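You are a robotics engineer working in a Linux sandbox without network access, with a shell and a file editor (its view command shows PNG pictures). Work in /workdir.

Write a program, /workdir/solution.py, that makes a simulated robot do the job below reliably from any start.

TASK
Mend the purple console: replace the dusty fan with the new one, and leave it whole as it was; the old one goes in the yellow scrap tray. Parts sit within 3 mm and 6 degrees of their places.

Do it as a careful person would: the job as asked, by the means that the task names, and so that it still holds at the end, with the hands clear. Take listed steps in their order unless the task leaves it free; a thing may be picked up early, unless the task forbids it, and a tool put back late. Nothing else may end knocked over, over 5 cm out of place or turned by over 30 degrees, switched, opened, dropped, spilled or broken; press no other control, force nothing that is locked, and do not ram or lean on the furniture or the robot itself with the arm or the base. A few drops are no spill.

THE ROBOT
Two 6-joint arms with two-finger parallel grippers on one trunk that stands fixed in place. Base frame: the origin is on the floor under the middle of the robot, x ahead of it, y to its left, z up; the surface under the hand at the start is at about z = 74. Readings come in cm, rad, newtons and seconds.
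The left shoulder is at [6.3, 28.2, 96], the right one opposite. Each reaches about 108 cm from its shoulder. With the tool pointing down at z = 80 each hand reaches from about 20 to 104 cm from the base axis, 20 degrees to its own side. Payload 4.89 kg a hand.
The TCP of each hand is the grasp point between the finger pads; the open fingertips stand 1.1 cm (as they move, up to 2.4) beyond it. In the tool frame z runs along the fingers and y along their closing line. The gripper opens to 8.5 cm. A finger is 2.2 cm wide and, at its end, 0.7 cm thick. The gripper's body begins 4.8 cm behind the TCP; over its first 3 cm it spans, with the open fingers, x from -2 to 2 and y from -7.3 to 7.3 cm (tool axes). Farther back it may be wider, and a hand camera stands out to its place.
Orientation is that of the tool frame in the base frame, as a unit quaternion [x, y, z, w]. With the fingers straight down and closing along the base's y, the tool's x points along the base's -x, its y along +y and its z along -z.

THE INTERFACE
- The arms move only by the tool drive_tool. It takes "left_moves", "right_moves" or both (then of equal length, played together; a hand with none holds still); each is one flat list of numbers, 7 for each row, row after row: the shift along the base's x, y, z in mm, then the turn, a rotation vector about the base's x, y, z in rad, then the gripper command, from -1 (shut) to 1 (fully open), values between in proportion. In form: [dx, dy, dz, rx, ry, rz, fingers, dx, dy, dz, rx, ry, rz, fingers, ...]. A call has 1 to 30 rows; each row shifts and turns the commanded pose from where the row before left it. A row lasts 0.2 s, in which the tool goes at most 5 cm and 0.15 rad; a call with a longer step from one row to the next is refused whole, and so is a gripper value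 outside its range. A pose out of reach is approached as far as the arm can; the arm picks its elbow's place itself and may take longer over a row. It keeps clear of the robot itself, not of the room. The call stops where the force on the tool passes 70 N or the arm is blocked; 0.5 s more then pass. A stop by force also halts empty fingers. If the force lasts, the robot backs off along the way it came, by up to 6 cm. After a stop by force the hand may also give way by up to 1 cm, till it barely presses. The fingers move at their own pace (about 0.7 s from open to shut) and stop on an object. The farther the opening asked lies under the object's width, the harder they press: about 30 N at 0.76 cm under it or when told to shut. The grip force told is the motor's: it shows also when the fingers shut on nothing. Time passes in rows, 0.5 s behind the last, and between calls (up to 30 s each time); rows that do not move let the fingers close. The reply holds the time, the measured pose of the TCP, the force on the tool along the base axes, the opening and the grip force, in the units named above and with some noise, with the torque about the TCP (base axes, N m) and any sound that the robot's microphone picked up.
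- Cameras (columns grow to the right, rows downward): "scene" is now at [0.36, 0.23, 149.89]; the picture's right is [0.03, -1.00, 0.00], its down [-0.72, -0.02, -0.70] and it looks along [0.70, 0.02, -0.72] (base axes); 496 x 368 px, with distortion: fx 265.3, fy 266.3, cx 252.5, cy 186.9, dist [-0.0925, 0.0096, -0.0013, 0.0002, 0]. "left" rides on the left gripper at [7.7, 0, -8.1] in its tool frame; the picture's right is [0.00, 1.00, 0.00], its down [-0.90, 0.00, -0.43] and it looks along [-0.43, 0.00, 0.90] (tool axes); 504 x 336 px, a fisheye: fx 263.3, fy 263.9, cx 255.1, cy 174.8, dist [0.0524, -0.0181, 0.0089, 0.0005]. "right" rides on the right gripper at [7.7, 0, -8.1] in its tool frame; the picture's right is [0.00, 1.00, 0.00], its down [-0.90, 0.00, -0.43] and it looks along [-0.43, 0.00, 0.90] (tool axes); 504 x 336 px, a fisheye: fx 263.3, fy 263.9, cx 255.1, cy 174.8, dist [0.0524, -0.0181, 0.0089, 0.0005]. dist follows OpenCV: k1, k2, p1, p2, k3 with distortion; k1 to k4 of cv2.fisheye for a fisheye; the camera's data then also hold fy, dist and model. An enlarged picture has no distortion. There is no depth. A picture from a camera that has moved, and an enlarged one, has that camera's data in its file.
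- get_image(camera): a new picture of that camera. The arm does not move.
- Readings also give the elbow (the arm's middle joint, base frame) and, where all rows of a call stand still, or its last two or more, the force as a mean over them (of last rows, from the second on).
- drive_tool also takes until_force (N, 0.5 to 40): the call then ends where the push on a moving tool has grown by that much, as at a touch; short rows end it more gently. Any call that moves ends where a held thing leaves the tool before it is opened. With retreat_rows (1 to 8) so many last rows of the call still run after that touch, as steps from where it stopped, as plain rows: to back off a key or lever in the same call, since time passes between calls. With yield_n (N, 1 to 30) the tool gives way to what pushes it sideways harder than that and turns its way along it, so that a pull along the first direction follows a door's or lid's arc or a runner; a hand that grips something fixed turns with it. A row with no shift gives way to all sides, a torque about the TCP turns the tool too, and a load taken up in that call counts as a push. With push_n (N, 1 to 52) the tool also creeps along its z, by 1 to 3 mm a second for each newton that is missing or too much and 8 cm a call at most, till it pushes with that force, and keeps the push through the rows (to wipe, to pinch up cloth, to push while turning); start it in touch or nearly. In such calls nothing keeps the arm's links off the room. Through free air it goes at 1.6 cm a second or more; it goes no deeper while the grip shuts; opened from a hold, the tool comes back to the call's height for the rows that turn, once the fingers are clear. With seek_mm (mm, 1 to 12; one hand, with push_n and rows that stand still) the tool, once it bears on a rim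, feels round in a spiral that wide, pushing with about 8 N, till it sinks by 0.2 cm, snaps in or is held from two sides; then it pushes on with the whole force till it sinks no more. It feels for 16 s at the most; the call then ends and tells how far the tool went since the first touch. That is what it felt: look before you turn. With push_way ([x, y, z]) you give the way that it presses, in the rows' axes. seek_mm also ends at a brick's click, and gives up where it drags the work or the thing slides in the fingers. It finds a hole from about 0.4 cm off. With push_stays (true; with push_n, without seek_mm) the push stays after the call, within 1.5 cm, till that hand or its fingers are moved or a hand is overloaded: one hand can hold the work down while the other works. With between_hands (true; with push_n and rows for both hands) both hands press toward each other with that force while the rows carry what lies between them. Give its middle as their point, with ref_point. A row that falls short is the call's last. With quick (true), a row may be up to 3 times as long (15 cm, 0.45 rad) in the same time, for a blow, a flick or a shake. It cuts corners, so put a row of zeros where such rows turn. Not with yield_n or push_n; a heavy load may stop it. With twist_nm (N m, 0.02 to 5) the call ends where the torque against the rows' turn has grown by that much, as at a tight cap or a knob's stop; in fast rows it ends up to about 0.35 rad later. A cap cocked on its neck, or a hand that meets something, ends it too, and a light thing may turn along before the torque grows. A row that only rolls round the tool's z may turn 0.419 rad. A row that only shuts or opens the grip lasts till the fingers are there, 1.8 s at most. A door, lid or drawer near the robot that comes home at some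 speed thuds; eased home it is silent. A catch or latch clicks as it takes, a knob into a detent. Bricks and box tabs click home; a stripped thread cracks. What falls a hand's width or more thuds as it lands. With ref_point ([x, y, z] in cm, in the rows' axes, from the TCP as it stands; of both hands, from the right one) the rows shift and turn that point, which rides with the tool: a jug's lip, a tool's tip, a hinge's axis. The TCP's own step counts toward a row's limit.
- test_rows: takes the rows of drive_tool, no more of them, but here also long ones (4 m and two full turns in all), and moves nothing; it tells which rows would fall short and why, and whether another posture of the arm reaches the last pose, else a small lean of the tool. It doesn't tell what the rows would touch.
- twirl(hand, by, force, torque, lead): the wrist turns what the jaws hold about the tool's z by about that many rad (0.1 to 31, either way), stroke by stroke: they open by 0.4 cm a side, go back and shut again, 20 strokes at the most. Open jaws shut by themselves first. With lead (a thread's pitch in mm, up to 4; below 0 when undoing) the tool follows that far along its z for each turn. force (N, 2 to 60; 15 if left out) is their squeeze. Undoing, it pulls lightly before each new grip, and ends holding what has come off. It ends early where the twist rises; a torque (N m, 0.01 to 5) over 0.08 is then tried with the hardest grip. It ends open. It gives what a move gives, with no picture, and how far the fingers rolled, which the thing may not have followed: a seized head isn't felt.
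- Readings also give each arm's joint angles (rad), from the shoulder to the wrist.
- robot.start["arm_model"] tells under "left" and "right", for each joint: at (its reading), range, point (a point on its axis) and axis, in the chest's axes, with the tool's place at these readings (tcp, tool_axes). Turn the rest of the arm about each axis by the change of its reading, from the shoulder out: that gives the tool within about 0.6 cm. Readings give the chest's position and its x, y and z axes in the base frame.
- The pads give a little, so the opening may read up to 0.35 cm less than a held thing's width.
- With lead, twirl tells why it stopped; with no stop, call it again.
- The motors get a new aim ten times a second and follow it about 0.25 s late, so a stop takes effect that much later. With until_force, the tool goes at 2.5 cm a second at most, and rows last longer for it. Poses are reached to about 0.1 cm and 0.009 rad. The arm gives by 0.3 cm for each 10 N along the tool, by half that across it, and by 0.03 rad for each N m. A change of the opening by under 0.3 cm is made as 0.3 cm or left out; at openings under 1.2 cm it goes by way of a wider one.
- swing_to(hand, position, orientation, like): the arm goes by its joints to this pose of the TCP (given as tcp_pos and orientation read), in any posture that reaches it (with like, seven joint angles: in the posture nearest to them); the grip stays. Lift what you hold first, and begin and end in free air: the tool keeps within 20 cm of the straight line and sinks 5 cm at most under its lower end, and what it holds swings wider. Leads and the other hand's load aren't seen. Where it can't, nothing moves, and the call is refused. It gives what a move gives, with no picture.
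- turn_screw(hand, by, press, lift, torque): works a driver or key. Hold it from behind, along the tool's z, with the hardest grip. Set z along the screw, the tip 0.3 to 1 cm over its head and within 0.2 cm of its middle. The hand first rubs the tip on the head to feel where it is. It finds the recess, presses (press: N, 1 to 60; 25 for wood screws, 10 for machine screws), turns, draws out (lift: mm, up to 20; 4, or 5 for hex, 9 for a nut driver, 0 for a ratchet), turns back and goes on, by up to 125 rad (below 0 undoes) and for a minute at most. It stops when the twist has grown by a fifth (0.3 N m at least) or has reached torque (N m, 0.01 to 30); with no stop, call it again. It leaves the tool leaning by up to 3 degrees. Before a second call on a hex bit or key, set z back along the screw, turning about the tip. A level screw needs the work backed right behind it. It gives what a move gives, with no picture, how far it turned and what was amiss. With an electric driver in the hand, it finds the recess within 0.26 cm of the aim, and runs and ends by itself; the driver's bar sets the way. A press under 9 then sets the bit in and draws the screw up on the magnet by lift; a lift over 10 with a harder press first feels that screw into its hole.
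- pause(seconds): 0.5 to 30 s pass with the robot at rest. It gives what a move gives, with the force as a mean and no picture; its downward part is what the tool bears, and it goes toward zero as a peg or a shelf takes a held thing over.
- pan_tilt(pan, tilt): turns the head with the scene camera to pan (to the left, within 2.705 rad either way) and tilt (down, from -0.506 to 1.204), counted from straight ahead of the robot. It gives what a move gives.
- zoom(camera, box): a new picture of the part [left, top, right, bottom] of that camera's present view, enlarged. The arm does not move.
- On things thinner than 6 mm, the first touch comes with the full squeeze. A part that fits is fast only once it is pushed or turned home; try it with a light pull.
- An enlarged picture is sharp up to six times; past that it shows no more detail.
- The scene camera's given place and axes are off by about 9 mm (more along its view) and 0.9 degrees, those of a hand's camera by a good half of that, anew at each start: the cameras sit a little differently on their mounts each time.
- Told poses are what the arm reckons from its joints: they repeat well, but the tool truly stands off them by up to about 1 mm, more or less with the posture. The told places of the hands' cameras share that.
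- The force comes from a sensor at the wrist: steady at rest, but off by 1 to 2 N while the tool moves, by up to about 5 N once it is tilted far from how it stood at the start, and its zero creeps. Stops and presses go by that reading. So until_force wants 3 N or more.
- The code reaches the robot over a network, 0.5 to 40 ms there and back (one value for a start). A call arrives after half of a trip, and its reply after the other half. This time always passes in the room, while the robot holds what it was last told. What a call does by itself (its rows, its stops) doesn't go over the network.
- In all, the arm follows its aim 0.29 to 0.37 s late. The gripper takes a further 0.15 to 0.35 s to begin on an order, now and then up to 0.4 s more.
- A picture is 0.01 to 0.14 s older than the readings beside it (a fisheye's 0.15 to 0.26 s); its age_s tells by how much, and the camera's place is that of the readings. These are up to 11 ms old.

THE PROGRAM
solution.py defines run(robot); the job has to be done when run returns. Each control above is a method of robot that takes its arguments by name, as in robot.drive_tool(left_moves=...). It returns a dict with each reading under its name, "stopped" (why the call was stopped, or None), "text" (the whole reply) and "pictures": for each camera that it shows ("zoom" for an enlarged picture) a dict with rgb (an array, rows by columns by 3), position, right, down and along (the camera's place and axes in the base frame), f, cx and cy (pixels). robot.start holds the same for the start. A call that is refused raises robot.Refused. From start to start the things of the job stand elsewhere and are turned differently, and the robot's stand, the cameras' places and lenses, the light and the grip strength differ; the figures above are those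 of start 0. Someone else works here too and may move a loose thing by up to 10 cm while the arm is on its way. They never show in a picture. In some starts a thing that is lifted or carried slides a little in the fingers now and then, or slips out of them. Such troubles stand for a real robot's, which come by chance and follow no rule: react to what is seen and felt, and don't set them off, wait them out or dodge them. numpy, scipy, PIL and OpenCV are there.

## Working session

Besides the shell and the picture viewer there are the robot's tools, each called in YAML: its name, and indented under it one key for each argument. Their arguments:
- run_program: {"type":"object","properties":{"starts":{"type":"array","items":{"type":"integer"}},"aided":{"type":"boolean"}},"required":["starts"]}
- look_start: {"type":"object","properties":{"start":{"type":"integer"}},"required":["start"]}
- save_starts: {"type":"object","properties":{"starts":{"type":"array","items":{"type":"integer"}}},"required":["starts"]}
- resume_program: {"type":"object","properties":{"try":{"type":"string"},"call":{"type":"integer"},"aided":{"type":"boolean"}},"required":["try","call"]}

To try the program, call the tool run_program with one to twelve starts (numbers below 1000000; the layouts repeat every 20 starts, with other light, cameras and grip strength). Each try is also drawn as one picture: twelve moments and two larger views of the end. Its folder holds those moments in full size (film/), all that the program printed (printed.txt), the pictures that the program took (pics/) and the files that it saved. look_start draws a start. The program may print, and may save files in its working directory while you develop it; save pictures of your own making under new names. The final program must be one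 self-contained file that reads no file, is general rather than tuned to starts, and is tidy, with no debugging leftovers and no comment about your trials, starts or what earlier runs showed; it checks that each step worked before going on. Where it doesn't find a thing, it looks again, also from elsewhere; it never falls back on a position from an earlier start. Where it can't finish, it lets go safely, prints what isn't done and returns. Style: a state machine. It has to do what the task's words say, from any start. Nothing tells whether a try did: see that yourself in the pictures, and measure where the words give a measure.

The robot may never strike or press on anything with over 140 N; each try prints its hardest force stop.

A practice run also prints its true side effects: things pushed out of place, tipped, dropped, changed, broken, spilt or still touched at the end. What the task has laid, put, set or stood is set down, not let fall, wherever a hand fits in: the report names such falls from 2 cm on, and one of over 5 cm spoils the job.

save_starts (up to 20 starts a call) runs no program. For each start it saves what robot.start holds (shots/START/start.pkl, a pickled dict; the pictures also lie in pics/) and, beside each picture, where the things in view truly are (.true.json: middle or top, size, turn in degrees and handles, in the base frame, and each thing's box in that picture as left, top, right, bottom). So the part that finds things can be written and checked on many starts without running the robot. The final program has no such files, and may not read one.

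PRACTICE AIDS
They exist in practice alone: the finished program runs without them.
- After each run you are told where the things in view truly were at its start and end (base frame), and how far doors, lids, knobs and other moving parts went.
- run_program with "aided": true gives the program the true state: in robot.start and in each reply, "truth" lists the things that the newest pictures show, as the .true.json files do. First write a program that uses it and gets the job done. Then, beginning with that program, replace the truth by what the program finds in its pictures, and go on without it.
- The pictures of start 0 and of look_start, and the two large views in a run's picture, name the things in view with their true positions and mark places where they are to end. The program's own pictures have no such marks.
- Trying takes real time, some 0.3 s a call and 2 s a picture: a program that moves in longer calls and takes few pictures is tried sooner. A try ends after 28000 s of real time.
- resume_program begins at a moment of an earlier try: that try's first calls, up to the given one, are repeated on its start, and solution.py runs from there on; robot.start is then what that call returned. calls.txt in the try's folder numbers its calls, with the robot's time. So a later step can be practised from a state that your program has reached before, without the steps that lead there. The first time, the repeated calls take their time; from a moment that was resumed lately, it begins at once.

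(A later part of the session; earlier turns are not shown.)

```bash
cd /workdir && wc -l src/*.py && cat src/z_job.py
```

```text
   91 src/a_geom.py
  151 src/b_shapes.py
  233 src/c_view.py
  182 src/d_things.py
  174 src/e_hand.py
  675 src/z_job.py
 1506 total


# -------------------------------------------------------------------------------------------------
# The job
# -------------------------------------------------------------------------------------------------

TABLE_HEIGHT = 74.0  # roughly; a touch on the cover gives the true heights
LEFT_REST = pose(42.0, 48.0, 104.0) @ DOWN
RIGHT_ASIDE = pose(45.0, -40.0, 104.0) @ DOWN
TRAVEL_HEIGHT = 11.0  # of the empty hand's TCP over the mat
HOVER = 3.0  # from this far over its grip a part is inspected
CLEARANCE = 1.2  # of a carried part over what it passes
MOUTH = 1.0  # at this height over its seat a part touches nothing yet
BURDEN = 4.0  # N: more than any part weighs, and less than the case does
TRIES = 16  # how often each step of the plan may come to the same state

# The left fingertips, leaning by 30 degrees, against the front of the case, in the case's frame.
BRACE = pose(-8.25, 0.0, 2.65) @ rigid(turn=(0, np.radians(-30), 0)) @ DOWN
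BRACE_OPENING = 5.0

# Yaw, sideways shift and height of the right hand's looks at the cover that calibrate its camera.
CALIBRATION_LOOKS = [(0, 0, 17), (0, 6, 9), (0, -6, 9), (90, -6, 14), (90, 5, 9)]


class State(Enum):
    SURVEY = auto()     # find the mat and what stands on it with the scene camera
    CALIBRATE = auto()  # measure the console, and how the hand camera sits on its mount
    PREPARE = auto()    # make sure of where the step's part is to go
    LOCATE = auto()     # find the part and bring the hand over it
    INSPECT = auto()    # see from close by whether the step is done
    DRAG = auto()       # slide a part away from what leaves no room for the fingers
    GRIP = auto()
    UNCLIP = auto()     # pull a clipped part off
    LIFT = auto()
    PARK = auto()       # lay the part on the table
    SCRAP = auto()      # lay it in the tray
    FIT = auto()        # set it into the case
    PRESS = auto()      # push a part that sits in place into its clips
    RECOVER = auto()
    FINISH = auto()
    GIVE_UP = auto()
    END = auto()


class Repair:
    """The state machine. Each state is the method of its name, which returns the next state."""

    def __init__(self, robot):
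        self.robot = robot
        self.left, self.right = Hand(robot, "left", self.listen), Hand(robot, "right", self.listen)
        self.head, self.eye = Camera(robot, "scene"), Camera(robot, "right")
        self.eye_in_tool = inverse(self.right.pose) @ camera_pose(self.eye.lens)

        self.mat, self.case, self.tray = make_mat(), make_case(), make_tray()
        self.cover, self.duct, self.bracket = layers = [make_cover(), make_duct(), make_bracket()]
        self.old_fan, self.new_fan = make_fan("dusty fan", OLD_FAN, dusty), make_fan("new fan", NEW_FAN, green)
        self.things = [self.case, self.tray, *layers, self.old_fan, self.new_fan]

        self.plan = [(part, State.PARK) for part in layers] + [(self.old_fan, State.SCRAP)]
        self.plan += [(part, State.FIT) for part in [self.new_fan] + layers[::-1]]
        self.step, self.tries = 0, Counter()
        self.mat_top = TABLE_HEIGHT + MAT_THICKNESS
        self.held = None  # the gripped part's pose in the tool's frame
        self.unloaded = 0.0  # the upward force that the empty hand read before its grip
        self.calibrated = self.pressed = False

    @property
    def part(self):
        return self.plan[self.step][0]

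    @property
    def task(self):
        return self.plan[self.step][1]

    def run(self):
        state = State.SURVEY
        while state is not State.END:
            try:
                state = getattr(self, state.name.lower())()
            except Mishap as mishap:
                print(f"{state.name.lower()}, {self.part.name}: {mishap}")
                state = State.RECOVER
            self.tries[self.step, state] += 1
            if self.tries[self.step, state] > TRIES:
                state = State.GIVE_UP

    def listen(self, sounds):
        for word in sounds.replace(",", " ").split():
            if self.part.clipped and word in ("snap", "pop"):
                self.part.fast = word == "snap"

    # ----- The states -----

    def survey(self):
        self.left.move(LEFT_REST)
        for pan in (None, 0.0, 0.5, -0.5):
            if pan is not None:
                self.right.move(RIGHT_ASIDE)
                self.robot.pan_tilt(pan=pan, tilt=0.8)
            if self.survey_mat():
                return State.CALIBRATE
        raise Mishap("no purple console is in sight")

    def calibrate(self):
        cover, surveyed, sightings = self.cover, self.cover.pose, []
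        for yaw, aside, height in CALIBRATION_LOOKS:
            self.travel(self.viewpoint(cover.pose, cover.pose[2, 3] + COVER.face + height, yaw, aside), 0.0)
            view = self.look(cover, margin=2.5 if sightings else 5.0)
            view.blinds = self.right.boxes()
            T = recognise(view, cover, cover.pose, 6.0, cover.pose[2, 3] + np.arange(-2.0, 2.1), LOOSE)
            if T is None:
                raise Mishap("the hand camera doesn't show it")
            sightings.append((view, T))
            self.eye.mount, T, misfit = mount_from(sightings, cover.pose, 0.2)
            cover.put(T)
        if misfit > 1.5:
            raise Mishap("its pictures disagree")

        rise = self.touch_part()
        self.eye.mount, T, _ = mount_from(sightings, raised(cover.pose, rise), 0.001)
        self.mat_top = T[2, 3] - cover.seat[2, 3]
        self.note(cover, T)
        self.calibrated = True

        # The scene camera has misplaced the other things by about as much as the cover.
        for thing in (self.mat, self.tray, self.new_fan):
            if thing.relative is not None:
                thing.put(at_height(pose(*(T - surveyed)[:2, 3]) @ thing.pose, self.mat_top))
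        self.travel(self.viewpoint(self.mat.pose, self.mat_top + 22.0, 0), 0.0)
        self.sight(self.mat, self.look(self.mat))
        return State.PREPARE

    def prepare(self):
        target = {State.SCRAP: self.tray, State.FIT: self.case}.get(self.task)
        if self.in_view(target) and not target.trusted:
            self.hunt(target)
        return State.LOCATE

    def locate(self):
        part = self.part
        if part.relative is None:
            self.hunt(part)
        for _ in range(4):
            tool, opening = self.best_grip(part.pose)
            self.travel(self.standoff(tool), opening)
            holder = self.in_view(part.holder)
            view = self.look(part, holder, margin=2.0 if part.trusted else 4.0)
            holder_lost = holder and not self.sight(holder, view)
            if self.sight(part, view):
                self.hover(*self.best_grip(part.pose))
                return State.INSPECT
            self.hunt(holder if holder_lost else part)
        raise Mishap("it isn't seen from close by")

    def inspect(self):
        part, expected = self.part, self.part.pose
        holder = self.in_view(part.holder) if self.task is State.FIT else None
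        view = self.look(part, holder)
        if holder:
            self.sight(holder, view)
        if not self.sight(part, view):
            raise Mishap("it isn't under the hand")
        if self.step_done():
            return self.advance()
        if part.shape.offset(part.pose, expected) > 1.0:
            return State.LOCATE
        if self.task is State.FIT and self.seated() and not self.pressed:
            return State.PRESS
        return State.GRIP if self.way_out() is None else State.DRAG

    def drag(self):
        part, right, shift = self.part, self.right, self.way_out()
        if part is self.duct:
            # The fingertips hook into its opening, where they have about 1.2 cm of play.
            right.feel(self.point_at(part.pose @ pose(*DUCT_OPENING, 0.3)), 4.0)
            right.feel(pose(*shift[:2, 3] * (1 + 1.2 / np.linalg.norm(shift[:2, 3]))) @ right.aim, 6.0, 0.4)
        else:
            self.touch_part()
            right.push(steps(right.aim, shift @ right.aim, 0.4), 5.0)
        self.note(part, shift @ part.pose)
        return State.LOCATE

    def grip(self):
        part, right = self.part, self.right
        tool, opening = self.best_grip(part.pose)
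        self.hover(tool, opening)
        self.unloaded, self.pressed = right.force[2], False
        if right.feel(tool, 6.0, 0.5):
            raise Mishap("the fingers met something on the way down")
        self.held = inverse(right.pose) @ part.pose
        right.grip(part.width)
        return State.UNCLIP if part.fast else State.LIFT

    def unclip(self):
        part, right = self.part, self.right
        start, tries = right.aim, self.tries[self.step, State.UNCLIP] - 1
        if part is self.cover:
            self.brace(aside=(0.0, 4.0, -4.0)[tries % 3], squeeze=min(0.3 + 0.1 * tries, 0.6))
        for _ in range(8):
            right.move(raised(right.aim, 0.15))
            if not part.fast:
                break
        if part.fast and self.burdened():
            right.move(start, 0.2)
            raise Mishap("it doesn't come off")
        part.fast = False
        if part is self.cover:
            right.move(at_height(start, right.aim[2, 3]))
            self.unbrace()
        return State.LIFT

    def lift(self):
        part, right = self.part, self.right
        from_case, start = part.holder is self.case, right.aim
        if all(right.feel(raised(start, MOUTH), 5.0, 0.3) for _ in range(3)) or self.burdened():
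            right.move(start, 0.3)
            if not (part.clipped and self.seated()):
                raise Mishap("it sticks")
            part.fast = True
            return State.UNCLIP if self.task is State.PARK else self.let_go()
        self.uncover()
        if not self.look_at_load() and self.tries[self.step, State.LIFT] % 2:
            right.feel(start, 4.0, 0.3)  # it sits oddly in the fingers: take it anew
            return self.let_go()
        if self.task is State.FIT and (from_case or not self.grip_suits_seat()):
            return State.PARK
        return self.task

    def park(self):
        spot = self.free_spot()
        self.carry(spot)
        self.look_at_load()
        self.set_down(spot)
        state = self.let_go()
        if self.task is State.FIT:
            # What lies under this part in the case may have been disturbed: see to that again.
            self.step, state = self.step - 1, State.PREPARE
        return state

    def scrap(self):
        self.carry(self.place_in_tray())
        self.look_at_load(self.tray)
        if self.set_down(self.place_in_tray()) > 0.8:
            raise Mishap("it doesn't reach the tray's floor")
        return self.let_go()

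    def fit(self):
        part, right = self.part, self.right
        self.carry(self.case.pose @ part.seat)
        # Feeling round can shift the case, which then can't be seen under the cover: that gets one go.
        for _ in range(1 if part is self.cover else 3):
            if right.feel(raised(self.aim_at_seat(), MOUTH), 5.0, 0.4):
                raise Mishap("something is in its way")
            tool = self.aim_at_seat()
            right.settle(raised(tool, MOUTH), tolerance=0.05)
            right.feel(raised(tool, -0.5), 4.0, 0.15)
            if self.load_seated():
                break
            right.push([right.aim] * 3, 8.0, seek_mm=4.0)
            if self.load_seated():
                break
            right.move(raised(right.aim, MOUTH), 0.5)
        else:
            raise Mishap("it doesn't go in")
        if part.clipped and not part.fast:
            self.push_home()
        return self.let_go()

    def press(self):
        self.pressed = True
        self.touch_part()
        self.push_home()
        return State.LOCATE

    def recover(self):
        part, right = self.part, self.right
        self.unbrace()
        if not self.calibrated:
            right.move(raised(right.aim, 5.0))
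            return State.SURVEY
        right.read(self.robot.pause(seconds=0.5))
        if right.holds() and not part.fast:
            right.feel(raised(right.aim, MOUTH), 8.0, 0.3)
            self.look_at_load()
            return State.PARK
        self.release()
        part.trusted = False
        return State.PREPARE

    def finish(self):
        self.withdraw()
        print("The new fan is in, the console is closed, and the dusty fan lies in the scrap tray.")
        return State.END

    def give_up(self):
        for action in (self.unbrace, self.release, self.withdraw):
            try:
                action()
            except Mishap as mishap:
                print(f"while stopping: {mishap}")
        verbs = {State.PARK: "take out", State.SCRAP: "scrap", State.FIT: "fit"}
        print("Not done: " + ", ".join(f"{verbs[task]} the {part.name}" for part, task in self.plan[self.step:]))
        return State.END

    # ----- What is known -----

    @property
    def table_top(self):
        return self.mat_top - MAT_THICKNESS

    def advance(self):
        if self.task is State.FIT:
            self.part.put(self.case.pose @ self.part.seat, self.case)
        if self.step + 1 == len(self.plan):
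            return State.FINISH
        self.step, self.pressed = self.step + 1, False
        return State.PREPARE

    def step_done(self):
        part = self.part
        if self.task is State.PARK:
            return self.clear_of([self.case, self.tray], part.pose)
        if self.task is State.SCRAP:
            return self.tray.covers(part.pose, -2.0) and part.pose[2, 3] < self.mat_top + TRAY_FLOOR + 0.4
        return self.seated() and part.fast == part.clipped

    def seated(self):
        return self.part.shape.offset(self.part.pose, self.case.pose @ self.part.seat) < 0.3

    def clear_of(self, things, T):
        """Whether the part, lying at T, leaves room for the fingers between itself and these things."""
        boxes = [t.shape.box(t.pose) for t in things if t is not self.part and t.relative is not None]
        return not any(over(self.part.shape.underside(T), box, 3.0).any() for box in boxes)

    def burdened(self):
        """Whether the hand bears more than the part alone."""
        return self.unloaded - self.right.weigh()[2] > BURDEN

    def in_view(self, thing):
        """The thing, unless it is the case with the cover on it."""
        return None if thing is self.cover.holder is self.case else thing

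    def note(self, thing, T):
        """Note where a thing has been seen."""
        if thing is self.cover and thing.fast:
            self.case.put(levelled(T, self.mat_top))
        holders = [h for h in (self.case, self.tray) if isinstance(thing, Part) and h.covers(T)]
        thing.put(T, *holders[:1])
        thing.trusted = True

    def uncover(self):
        """Taking a part out of the case lays bare the next one, which is expected in its seat."""
< truncated lines 361-389 >
...[0])
        view = self.head.look(view.told, MAT.corners(self.mat.pose, 10.0))
        for thing, z in ((self.cover, self.cover.seat[2, 3]), (self.tray, 0.0), (self.new_fan, 0.0)):
            middle = np.array([*self.mat.pose[:2, 3], self.mat_top + z + 0.7 * thing.shape.face])
            points, image, seen = view.plan(middle, MAT.radius, 6)
            mask = thing.colour(*image.transpose(2, 0, 1)) & seen & over(points, MAT.box(self.mat.pose))
            patch, thing.relative = largest_patch(points, mask), None
            if patch is not None:
                T = patch_pose(patch, self.mat_top + z)[0]
                thing.put(T if thing is self.cover else pose(*T[:3, 3], yaw_of(self.mat.pose)))
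        return self.cover.relative is not None

    def look(self, *things, margin=1.5):
        """A view of these things by the right hand's camera; small ones get a wider margin."""
        corners = [t.shape.corners(t.pose, max(margin, 7.0 - t.shape.radius)) for t in things if t]
        return self.eye.look(self.right.pose @ self.eye_in_tool, np.vstack(corners))

    def blinds(self, thing):
        others = [t for t in self.things if t is not thing and (t.trusted or t.holder is thing)]
        return self.right.boxes() + [box for other in others for box in other.boxes()]

    def sight(self, thing, view, guess=None, radius=5.0):
        """Look for a thing in a view, and note its pose; tells whether it was seen."""
        guess = thing.pose if guess is None else guess
        view.blinds = self.blinds(thing)
        if not isinstance(thing, Part):
            T = recognise(view, thing, levelled(guess, self.mat_top), radius, [self.mat_top], LYING)
        else:
            T = recognise(view, thing, guess, radius, self.mat_top + np.arange(-0.7, 5.0, 0.9), LOOSE)
            if T is not None and thing.shape.offset(T, levelled(T, self.ground(thing, T))) < 0.2:
                T = fit(view, thing.shape, levelled(T, self.ground(thing, T)), LYING, reaches=(4, 3, 2))
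        if T is None:
            thing.trusted = False
            return False
        if thing is self.duct and self.task is State.PARK and thing.holder and not thing.trusted:
            self.orient_case(T)
        self.note(thing, T)
        return True

    def orient_case(self, duct):
        """Case and cover look the same either way round; the duct's opening shows the fan's end."""
        if abs(wrapped(yaw_of(duct) - yaw_of(self.case.pose))) > 90:
            self.case.put(self.case.pose @ pose(yaw=180))
            self.cover.put(self.cover.pose @ pose(yaw=180))

    def hunt(self, thing):
        """Search for a thing from higher up: where it was, round about there, and along the mat."""
        last = self.mat.pose if thing.relative is None else thing.pose
        places = [(last, 0, 0, 0), (last, 0, 0, 90), (last, 0, 13, 0), (last, 0, -13, 0), (last, -13, 0, 0)]
        places += [(self.mat.pose, x, y, 0) for x in (0, -20) for y in (-18, 0, 18)]
        far_edge = MAT.corners(self.mat.pose)[:, 0].max()
        for T, x, y, yaw in places:
            guess = pose(min(T[0, 3] + x, far_edge - 7.0), T[1, 3] + y, self.mat_top, yaw_of(last))
            self.travel(self.viewpoint(guess, self.mat_top + 20.0, yaw), FULL_OPENING)
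            area = carried(guess, spots((-14, 14), (-14, 14), 0.0))
            if self.sight(thing, self.eye.look(self.right.pose @ self.eye_in_tool, area), guess, 13.0):
                return
        self.tries[self.step, State.RECOVER] += TRIES // 3
        raise Mishap(f"the {thing.name} is nowhere to be seen")

    def look_at_load(self, target=None):
        """Measure how the part sits in the fingers and, in the same picture, where its target is.

        Tells whether the part was made out; if not, it is taken to sit as it did before.
        """
        part, right = self.part, self.right
        right.follow([right.aim] * 2)
        part.put(right.pose @ self.held)
        view = self.look(part, target)
        view.blinds = right.boxes()
        held = recognise_gripped(view, part, right.pose, self.held)
        if held is not None:
            self.held = held
            part.put(right.pose @ held)
        if target and not self.sight(target, view):
            raise Mishap(f"the {target.name} isn't where it was")
        return held is not None

    def look_at_seat(self):
        """Measure the held part, and the case unless the cover hides it."""
        if not self.look_at_load(None if self.part is self.cover else self.case):
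            raise Mishap("it isn't seen in the fingers")

    def aim_at_seat(self):
        """The tool's pose that puts the held part into its seat."""
        self.look_at_seat()
        if not self.grip_suits_seat():
            raise Mishap("it has slid too far in the fingers")
        return self.case.pose @ self.part.seat @ inverse(self.held)

    def load_seated(self):
        """Whether the held part is down in its seat, or rests on its clips."""
        self.look_at_seat()
        part, seat = self.part, self.case.pose @ self.part.seat
        if part is self.cover and close(part.pose, seat, 1.5, 6.0):
            seat = levelled(part.pose, seat[2, 3])  # only in its seat does it lie so low and so level
        rest = 0.12 if part.clipped and not part.fast else 0.0
        if part.shape.offset(part.pose, raised(seat, rest)) > 0.25:
            return False
        if part is self.cover:
            self.case.put(seat @ inverse(part.seat))
        return True

    # ----- Choosing poses -----

    def tool_at(self, T):
        """The tool pointing down onto a pose, the way round that keeps its camera toward the robot."""
        middle = 9.0 + 0.08 * heading(self.right.aim)  # in doubt, the way round that it is now
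        return T @ pose(yaw=wrapped(yaw_of(T), middle, 180) - yaw_of(T)) @ DOWN

    def viewpoint(self, T, z, yaw, aside=0.0):
        """A pose of the tool at height z from which its camera sees T clear of the fingers."""
        ahead = 7.7 - 0.2 * (z + 8.1 - T[2, 3])
        return self.right.within_reach(pose(T[0, 3], T[1, 3], z, yaw) @ pose(ahead, aside) @ DOWN, T)

    def standoff(self, tool):
        return self.right.within_reach(tool @ pose(z=-max(6.0, self.mat_top + TRAVEL_HEIGHT - tool[2, 3])), tool)

    def holding_at(self, T):
        """The tool's pose that holds the part at T, or as near to that as the arm reaches."""
        return self.right.within_reach(T @ inverse(self.held), T)

    def clashes(self, tool, opening):
        """How many points of the open fingers would be in something other than the part."""
        points = carried(tool, finger_points(opening, tip_reach(self.part.width)))
        return int(np.sum(headroom(points, self.obstacles(), 0.1) < -0.12))

    def best_grip(self, T):
        """The tool's pose and the opening that leave the fingers most room at the part, if it lies at T."""
        part, options = self.part, []
        for x, y, yaw in part.grips:
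            for rise, play in ((0.0, 1.3), (0.0, 0.7), (0.3, 0.7)):
                tool = self.tool_at(T @ pose(x, y, part.tips + rise + tip_reach(part.width), yaw))
                options.append((self.right.within_reach(tool, T), part.width + play))
        return min(options, key=lambda option: self.clashes(*option))

    def way_out(self):
        """For a loose part that the fingers can't get at, a short shift that is free and gives them room."""
        part, obstacles = self.part, self.obstacles()
        if part.fast or self.seated() or not self.clashes(*self.best_grip(part.pose)):
            return None

        def blocked(T):
            return np.sum(headroom(part.shape.underside(T), obstacles, 0.0) < -0.3)

        for length in (1.5, 3.0):
            for angle in np.radians((180, 0, 90, 270, 135, 225, 45, 315)):
                shift = pose(length * np.cos(angle), length * np.sin(angle))
                T = shift @ part.pose
                if blocked(T) <= blocked(part.pose) and not self.clashes(*self.best_grip(T)):
                    return shift
        return None

    def grip_suits_seat(self):
        tool = self.case.pose @ self.part.seat @ inverse(self.held)
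        return -tool[2, 2] > np.cos(np.radians(15)) and not self.clashes(tool, self.part.width + 0.5)

    def free_spot(self):
        """A place on the table before the mat with room round the part for the fingers."""
        part, yaw = self.part, yaw_of(self.case.pose)
        front = MAT.corners(self.mat.pose)[:, 0].min() - 3.0 - part.shape.corners(pose(yaw=yaw))[:, 0].max()
        shifts = sorted(((x, y) for x in (0, -4, -8) for y in range(-30, 31, 2)), key=lambda s: abs(s[1]) - 3 * s[0])
        for x, y in shifts:
            spot = pose(front + x, self.case.pose[1, 3] + part.aside + y, self.table_top, yaw)
            if self.clear_of(self.things, spot) and abs(spot[1, 3] - self.mat.pose[1, 3]) < MAT.size[1] / 2 + 3:
                return spot
        raise Mishap("there is no room on the table")

    def place_in_tray(self):
        """The middle of the tray's floor, with the held part square to the tray."""
        yaw = wrapped(yaw_of(self.tray.pose), yaw_of(self.part.pose), 90)
        return pose(self.tray.pose[0, 3], self.tray.pose[1, 3], self.mat_top + TRAY_FLOOR, yaw)

    # ----- Moving -----

    def travel(self, goal, opening):
        """Take the empty hand to a goal high over the work."""
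        right = self.right
        low = self.mat_top + TRAVEL_HEIGHT - right.aim[2, 3]
        if low > 0.5:
            right.move(right.aim @ pose(z=-low), 2.5)
        right.opening = opening
        right.settle(goal)

    def hover(self, tool, opening):
        """Bring the open fingers to rest just over a grip."""
        right, goal = self.right, tool @ pose(z=-HOVER)
        if not close(goal, at_height(right.aim, goal[2, 3]), 1.5, 15.0):
            self.travel(self.standoff(tool), opening)
        right.opening = opening
        right.settle(goal, tolerance=0.07)

    def point_at(self, spot):
        """Bring the shut fingertips over a spot on the part; gives the tool's pose that has them there."""
        right = self.right
        tool = right.within_reach(self.tool_at(spot @ pose(z=tip_reach(0.0), yaw=self.part.grips[0][2])), spot)
        right.open(0.0)
        right.settle(tool @ pose(z=-1.5))
        return tool

    def touch_part(self):
        """Set the shut fingertips on the part's middle; gives how much higher it is than it was seen."""
        part, right = self.part, self.right
        tool = self.point_at(part.pose @ pose(z=part.shape.size[2]))
        if not right.feel(tool @ pose(z=1.5), 4.0, 0.15):
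            raise Mishap("the fingers don't touch it")
        return right.pose[2, 3] - tool[2, 3]

    def withdraw(self):
        self.right.move(self.right.aim @ pose(z=-12.0))

    def carry(self, goal):
        """Take the held part over a goal, at a clearance over whatever is beneath.

        Between the table and the mat it goes round a corner, so as to pass over nothing else.
        """
        right, part = self.right, self.part
        near, far = sorted((part.pose, goal), key=lambda T: T[0, 3])
        corner = [pose(near[0, 3], far[1, 3], 0.0, yaw_of(goal))] if far[0, 3] - near[0, 3] > 12.0 else []
        path = [right.aim]
        for station in corner + [goal]:
            path += steps(path[-1], self.holding_at(levelled(station, part.pose[2, 3])), 2.0)
        load = np.vstack([part.shape.underside(self.held), finger_points(part.width, tip_reach(part.width))[::7]])
        obstacles = self.obstacles()
        needed = np.array([T[2, 3] + CLEARANCE - headroom(carried(T, load), obstacles, 1.5).min() for T in path])
        rows_apart = np.abs(np.subtract.outer(np.arange(len(path)), np.arange(len(path))))
        heights = np.max(needed - 2.0 * np.maximum(rows_apart - 1, 0), axis=1)
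        heights[0] = max(heights[0], path[0][2, 3])
        path = [at_height(T, z) for T, z in zip(path, heights)]
        right.move(path[0], 1.5)
        right.follow([T for A, B in zip(path, path[1:]) for T in steps(A, B, 3.0)])

    def set_down(self, spot):
        """Lower the held part onto a spot till it touches; gives how much too early it did."""
        right, tool = self.right, self.holding_at(spot)
        tool = raised(tool, spot[2, 3] - self.part.shape.underside(tool @ self.held)[:, 2].min())
        if not right.feel(raised(tool, 0.7), 5.0, 0.5) and not right.feel(raised(tool, -2.0), 4.0, 0.2):
            raise Mishap("it doesn't come to rest")
        return right.pose[2, 3] - tool[2, 3]

    def push_home(self):
        """Push down till the part's clips snap in."""
        right, start = self.right, self.right.aim
        for force in (26.0, 40.0):
            right.feel(raised(start, -0.035 * force - 0.4), force, 0.12)
            right.move(at_height(start, right.pose[2, 3]), 0.3)
            if self.part.fast:
                return

    def let_go(self):
        """Open the fingers as far as there is room, and draw them back to look at the part."""
        part, right = self.part, self.right
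        T = right.pose @ self.held
        self.note(part, levelled(T, self.ground(part, T)))
        right.open(right.gap + (0.6 if self.clashes(right.pose, right.gap + 1.1) else 1.1))
        goal = right.aim @ pose(z=-HOVER)
        right.drive(steps(right.aim, goal, 1.5) + [goal, goal])
        return State.INSPECT

    def release(self):
        """End a grip. Whatever is between the fingers is first lowered onto what is beneath."""
        right = self.right
        if right.load_width:
            right.load_width = 0.0
            if right.gap > 0.3:
                right.feel(raised(right.aim, -10.0), 4.0, 0.3)
            self.let_go()

    def brace(self, aside, squeeze):
        """Clamp the case between the left fingertips and the right hand's hold on the cover."""
        left, right = self.left, self.right
        front = levelled(self.case.pose, self.mat_top)
        front = front @ pose(yaw=wrapped(yaw_of(front), 0, 180) - yaw_of(front))
        left.opening = BRACE_OPENING
        left.move(front @ pose(-10.0, aside, 12.0) @ BRACE)
        left.move(front @ pose(-3.5, aside, 3.0) @ BRACE)
        left.settle(front @ pose(-1.5, aside, 0.0) @ BRACE, 1.0, 0.08)
        if not left.feel(front @ pose(1.5, aside, 0.0) @ BRACE, 4.0, 0.15):
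            raise Mishap("the left hand doesn't touch the case")
        push = pose(*squeeze * front[:2, 0])
        left.move(push @ left.aim)
        right.move(inverse(push) @ right.aim)

    def unbrace(self):
        """Take the left hand back from the case to its resting place."""
        left = self.left
        if left.aim[2, 3] < self.mat_top + 8.0:
            left.move(pose(x=-1.5) @ left.aim, 0.75)
            left.move(pose(-9.0, 0.0, 12.0) @ left.aim)
        if not close(left.aim, LEFT_REST, 1.0, 5.0):
            left.move(LEFT_REST)


def run(robot):
    Repair(robot).run()
```

```bash
cd /workdir && cat src/e_hand.py && cat tools/build.py tools/sub.py tools/debug_tail.py
```

```text
# -------------------------------------------------------------------------------------------------
# Hands and cameras
# -------------------------------------------------------------------------------------------------

FULL_OPENING = 8.5
WRIST = 24.2  # from the middle of the wrist to the TCP
REACH = 90.5  # from the arm's first joint to the middle of the wrist, with a little to spare


class Mishap(Exception):
    """A step didn't go as it should; it can be tried again."""


def tip_reach(gap):
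    """How far the fingertips stand beyond the TCP."""
    return np.interp(gap, [0.0, 4.0, 6.0, FULL_OPENING], [2.42, 2.26, 1.9, 1.1])


def finger_points(gap, reach):
    """Points throughout the ends of both fingers, in the tool's frame."""
    return np.array([(x, side * (gap / 2 + depth * (0.7 + 0.3 * back)), reach - back)
                     for side in (-1, 1) for x in np.linspace(-1.1, 1.1, 6)
                     for depth in (0.0, 0.5, 1.0) for back in np.arange(0.0, 3.1, 0.5)])


def heading(tool):
    """The tool's yaw, counted within the range of the wrist."""
    return wrapped(yaw_of(tool @ DOWN), 25.0)


def steps(A, B, length):
    """Tool poses along the straight line after A up to B, at most length and 0.14 rad apart."""
    a, b = heading(A), heading(B)
    upright = pose(yaw=-a) @ A
    lean = turn_of(pose(yaw=-b) @ B @ inverse(upright))
    way = B[:3, 3] - A[:3, 3]
    count = 1 + int(max(np.linalg.norm(way) / length, (np.radians(abs(b - a)) + np.linalg.norm(lean)) / 0.14))
    poses = []
    for t in np.arange(1, count + 1) / count:
        poses.append(pose(yaw=a + t * (b - a)) @ rigid(turn=t * lean) @ upright)
        poses[-1][:3, 3] = A[:3, 3] + t * way
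    return poses


class Hand:
    """One arm and its gripper. Rows are steps from the last commanded pose, kept here as aim."""

    def __init__(self, robot, side, listen):
        self.robot, self.side, self.listen = robot, side, listen
        self.read(robot.start)
        self.aim, self.opening = self.pose, FULL_OPENING
        self.load_width = 0.0
        first_joint = robot.start["arm_model"][side]["point"][0]
        self.shoulder = robot.start["chest position"] + np.dot(first_joint, robot.start["chest axes"])

    def read(self, reply):
        turn = Rotation.from_quat(reply[f"{self.side}_orientation"]).as_rotvec()
        self.pose = rigid(reply[f"{self.side}_tcp_pos"], turn)
        self.force = np.array(reply[f"{self.side}_ft_force"], float)
        self.gap = reply[f"{self.side}_finger_gap"]

    def holds(self):
        return self.load_width > 0 and abs(self.gap - self.load_width) < 0.5

    def within_reach(self, tool, pivot):
        """The tool's pose, leant about a pivot toward the shoulder as far as the arm's length calls for."""
        middle = pivot[:3, 3]
        axis = np.cross(middle - self.shoulder, (0.0, 0.0, 1.0))
        for angle in np.radians(np.arange(31)):
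            leant = rigid(middle, angle * axis / np.linalg.norm(axis)) @ rigid(-middle) @ tool
            if np.linalg.norm(carried(leant, (0.0, 0.0, -WRIST)) - self.shoulder) < REACH:
                break
        return leant

    def drive(self, poses, **options):
        """Go through these poses; gives the reason if the arm was stopped on the way."""
        stopped, fingers = None, 2 * self.opening / FULL_OPENING - 1
        while poses and not stopped:
            rows, aim = [], self.aim
            for T in poses[:30]:
                rows += [*10 * (T[:3, 3] - aim[:3, 3]), *turn_of(T @ inverse(aim)), fingers]
                aim = T
            try:
                reply = self.robot.drive_tool(**{f"{self.side}_moves": [float(v) for v in rows]}, **options)
            except self.robot.Refused as refusal:
                raise Mishap(f"a move was refused: {refusal}") from None
            self.read(reply)
            stopped, poses = reply["stopped"], poses[30:]
            self.aim = self.pose if stopped else aim
            for line in reply["text"].splitlines():
                if line.startswith("heard"):
                    self.listen(line)
        if self.load_width and not self.holds():
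            raise Mishap("it is not between the fingers")
        return stopped

    def follow(self, poses):
        stopped = self.drive(poses)
        if stopped:
            raise Mishap(stopped)

    def move(self, goal, length=4.0):
        self.follow(steps(self.aim, goal, length))

    def settle(self, goal, length=4.0, tolerance=0.15):
        """Come to rest at the goal, correcting by the measured pose. Only for use in free air."""
        for _ in range(3):
            self.follow(steps(self.aim, goal, length) + [goal, goal])
            if close(self.pose, goal, tolerance, 0.5):
                return
            self.aim = self.pose
        if not close(self.pose, goal, 0.5, 2.0):
            raise Mishap("the hand doesn't get there")

    def feel(self, goal, force, length=0.2):
        """Go toward the goal till the push has grown by force; tells whether it did."""
        return bool(self.drive(steps(self.aim, goal, length), until_force=force))

    def push(self, poses, force, **options):
        """Go through these poses while pushing along the tool."""
        self.drive(poses, push_n=force, **options)
        self.aim = self.pose

    def weigh(self):
        """The mean force on the tool at rest."""
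        self.follow([self.aim] * 3)
        return self.force

    def open(self, opening):
        self.opening, self.load_width = min(opening, FULL_OPENING), 0.0
        self.drive([self.aim])

    def grip(self, width):
        self.open(0.0)
        self.load_width = width
        if not self.holds():
            raise Mishap("the fingers didn't close on it")

    def boxes(self):
        tip, inner = tip_reach(self.gap), self.gap / 2 - 0.05
        boxes = [((-2.1, -8.0, -20.0), (2.1, 8.0, -4.7))]
        for half_width, outer, back, front in ((1.25, inner + 1.5, tip - 4, tip + 0.1), (2.0, 8.0, -6.0, tip - 3.4)):
            boxes += [((-half_width, inner, back), (half_width, outer, front)),
                      ((-half_width, -outer, back), (half_width, -inner, front))]
        return [(self.pose, np.array(low), np.array(high)) for low, high in boxes]


class Camera:
    def __init__(self, robot, name):
        self.robot, self.name = robot, name
        self.lens = robot.start["pictures"][name]
        self.height, self.width = np.shape(self.lens["rgb"])[:2]
        self.mount = np.eye(4)  # its true place, seen from where it is told to be

    def pixel(self, x, y):
        """Roughly where the ray (x, y, 1) falls in the camera's own picture."""
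        slope = max(np.hypot(x, y), 1e-6)
        scale = self.lens["f"] * (np.arctan(slope) / slope if self.lens["model"] == "fisheye" else 1.0)
        return self.lens["cx"] + scale * x, self.lens["cy"] + scale * y

    def look(self, told=None, points=None):
        """A view of these points from where the camera is told to be, or else of all that it sees."""
        box = np.array([0, 0, self.width, self.height])
        if points is not None:
            local = carried(inverse(told @ self.mount), points)
            rays = np.clip(local[:, :2] / np.maximum(local[:, 2:], 1.0), -1.2, 1.2)
            a, b, c, d = (self.pixel(x, y) for x in (rays[:, 0].min(), rays[:, 0].max())
                          for y in (rays[:, 1].min(), rays[:, 1].max()))
            low = np.clip([max(a[0], b[0]), max(a[1], c[1])], 0, box[2:] - 60)
            box = np.concatenate([low, np.clip([min(c[0], d[0]), min(b[1], d[1])], low + 60, box[2:])])
        reply = self.robot.zoom(camera=self.name, box=[int(round(v)) for v in box])
        return View(reply["pictures"]["zoom"], self.mount)
import glob,sys
s=''.join(open(f).read() for f in sorted(glob.glob('/workdir/src/[a-z]_*.py')))
for a in sys.argv[1:]: s+=open(f'/workdir/tools/{a}_tail.py').read()
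compile(s,'solution.py','exec')
open('/workdir/solution.py','w').write(s); print(len(s.splitlines()),'lines')
def sub(f,a,b):
    f='/workdir/src/'+f if '/' not in f else f
    s=open(f).read(); assert s.count(a)==1,(f,a,s.count(a)); open(f,'w').write(s.replace(a,b))


# ===== practice-only hooks (not part of the final program) =====
import pickle as _pk, time as _tm, traceback as _tb
_LOG = open('log.txt', 'w'); _REC = []; _S = dict(t=0, n=0, truth={}, pic=-1)
def _log(*a): print(*a, file=_LOG, flush=True)
def _ps(T):
    if T is None: return 'None'
    r = np.degrees(turn_of(pose(yaw=-yaw_of(T)) @ T))
    return f'({T[0,3]:.2f} {T[1,3]:.2f} {T[2,3]:.2f} y{yaw_of(T):.1f} t{r[0]:.1f},{r[1]:.1f})'
_NAMES = {'case': 'console case', 'cover': 'console cover', 'scrap tray': 'yellow scrap tray', 'mat': 'work tray'}
def _tr(name):
    t = _S['truth'].get(_NAMES.get(name, name))
    return '' if not t else f"TRUE {t['centre'][0]} {t['centre'][1]} {t['foot_top_z'][0]} y{wrapped(t['yaw']+90):.0f} t{t['tilt']}"
class _Robot:
    def __init__(s, r): s.r = r; s.start = r.start; s.Refused = r.Refused
    def __getattr__(s, name):
        f = getattr(s.r, name)
        def call(**k):
            try: r = f(**k)
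            except s.Refused as e:
                _log('REFUSED', name, e); raise
            _S['n'] += 1; _S['t'] = r.get('time_s', _S['t'])
            if 'truth' in r and r['pictures']: _S['truth'] = {t['name']: t for t in r['truth']}
            if name == 'zoom': _S['pic'] += 1; _S['last'] = r['pictures']['zoom']
            if name == 'drive_tool':
                side = 'left' if 'left_moves' in k else 'right'
                T = rigid(r[side + '_tcp_pos'], Rotation.from_quat(r[side + '_orientation']).as_rotvec())
                extra = [l for l in r['text'].split('\n') if not l.startswith(('time', 'left', 'right', 'chest', 'head', 'stopped in', 'truth'))]
                st = r['stopped'] or ''
                _log(f"   #{_S['n']} {_S['t']:.1f} {side[0]}{len(k[side+'_moves'])//7}", {a: b for a, b in k.items() if 'moves' not in a} or '', _ps(T @ DOWN), 'F', r[side + '_ft_force'], 'g', r[side + '_finger_gap'], 'TOUCH' if 'as much as' in st else st, extra or '')
            return r
        return call
def _groups(view, shape, T):
    points, pixels, _, across = view.edges(shape, T); seen = view.shows(points, shape.solid_boxes(T)) & (shape.to_twin <= 0)
    m = np.sum(sample(view.field, pixels) * doubled(across), axis=1)
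    return '/'.join(f'{m[seen&(shape.groups==g)].mean():.2f}' for g in np.unique(shape.groups) if (seen & (shape.groups == g)).sum() >= 6)
def _keep(kind, view, thing, guess, T, **more):
    _REC.append(dict(kind=kind, pic=_S['pic'], call=_S['n'], cam={k: v for k, v in _S['last'].items() if k != 'rgb'}, camera=view.camera, blinds=view.blinds, name=thing.name, guess=guess, T=T, truth=_S['truth'], **more))
_recognise, _gripped, _mount = recognise, recognise_gripped, mount_from
def recognise(view, thing, guess, radius, heights, spread):
    t = _tm.process_time(); T = _recognise(view, thing, guess, radius, heights, spread)
    _keep('free', view, thing, guess, T, radius=radius, heights=heights, spread=spread)
    _log(f"  see p{_S['pic']} {thing.name}", _ps(T), '' if T is None else f'a={agreement(view, thing.shape, T):.2f} {_groups(view, thing.shape, T)}', f'{_tm.process_time()-t:.1f}s', _tr(thing.name))
    return T
def recognise_gripped(view, part, tool, held):
    H = _gripped(view, part, tool, held); T = None if H is None else tool @ H
    _keep('held', view, part, tool @ held, T, tool=tool)
    _log(f"  held p{_S['pic']} {part.name}", _ps(T), '' if T is None else f'slid {_ps(inverse(held) @ H)} a={agreement(view, part.shape, T):.2f} {_groups(view, part.shape, T)}', _tr(part.name))
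    return H
def mount_from(*a):
    M, T, e = _mount(*a); _log('  mount', np.round(M[:3, 3], 2), np.round(turn_of(M), 4), _ps(T), f'misfit {e:.2f}')
    return M, T, e
def _wrap(name):
    f = getattr(Repair, name)
    def g(self):
        _log(f"{name.upper()} {self.part.name} step {self.step} #{_S['n']} t={_S['t']}")
        if _S['t'] > 1300: raise RuntimeError('practice time limit')
        try: return f(self)
        except Mishap as e:
            _log('!! MISHAP', e); raise
    setattr(Repair, name, g)
for _s in State:
    if _s is not State.END: _wrap(_s.name.lower())
def run(robot):
    try: Repair(_Robot(robot)).run()
    except Exception:
        _log(_tb.format_exc()); print(_tb.format_exc()[-900:])
    _pk.dump(_REC, open('rec.pkl', 'wb')); print('t', _S['t'], 'calls', _S['n'], 'pics', _S['pic'] + 1)
```

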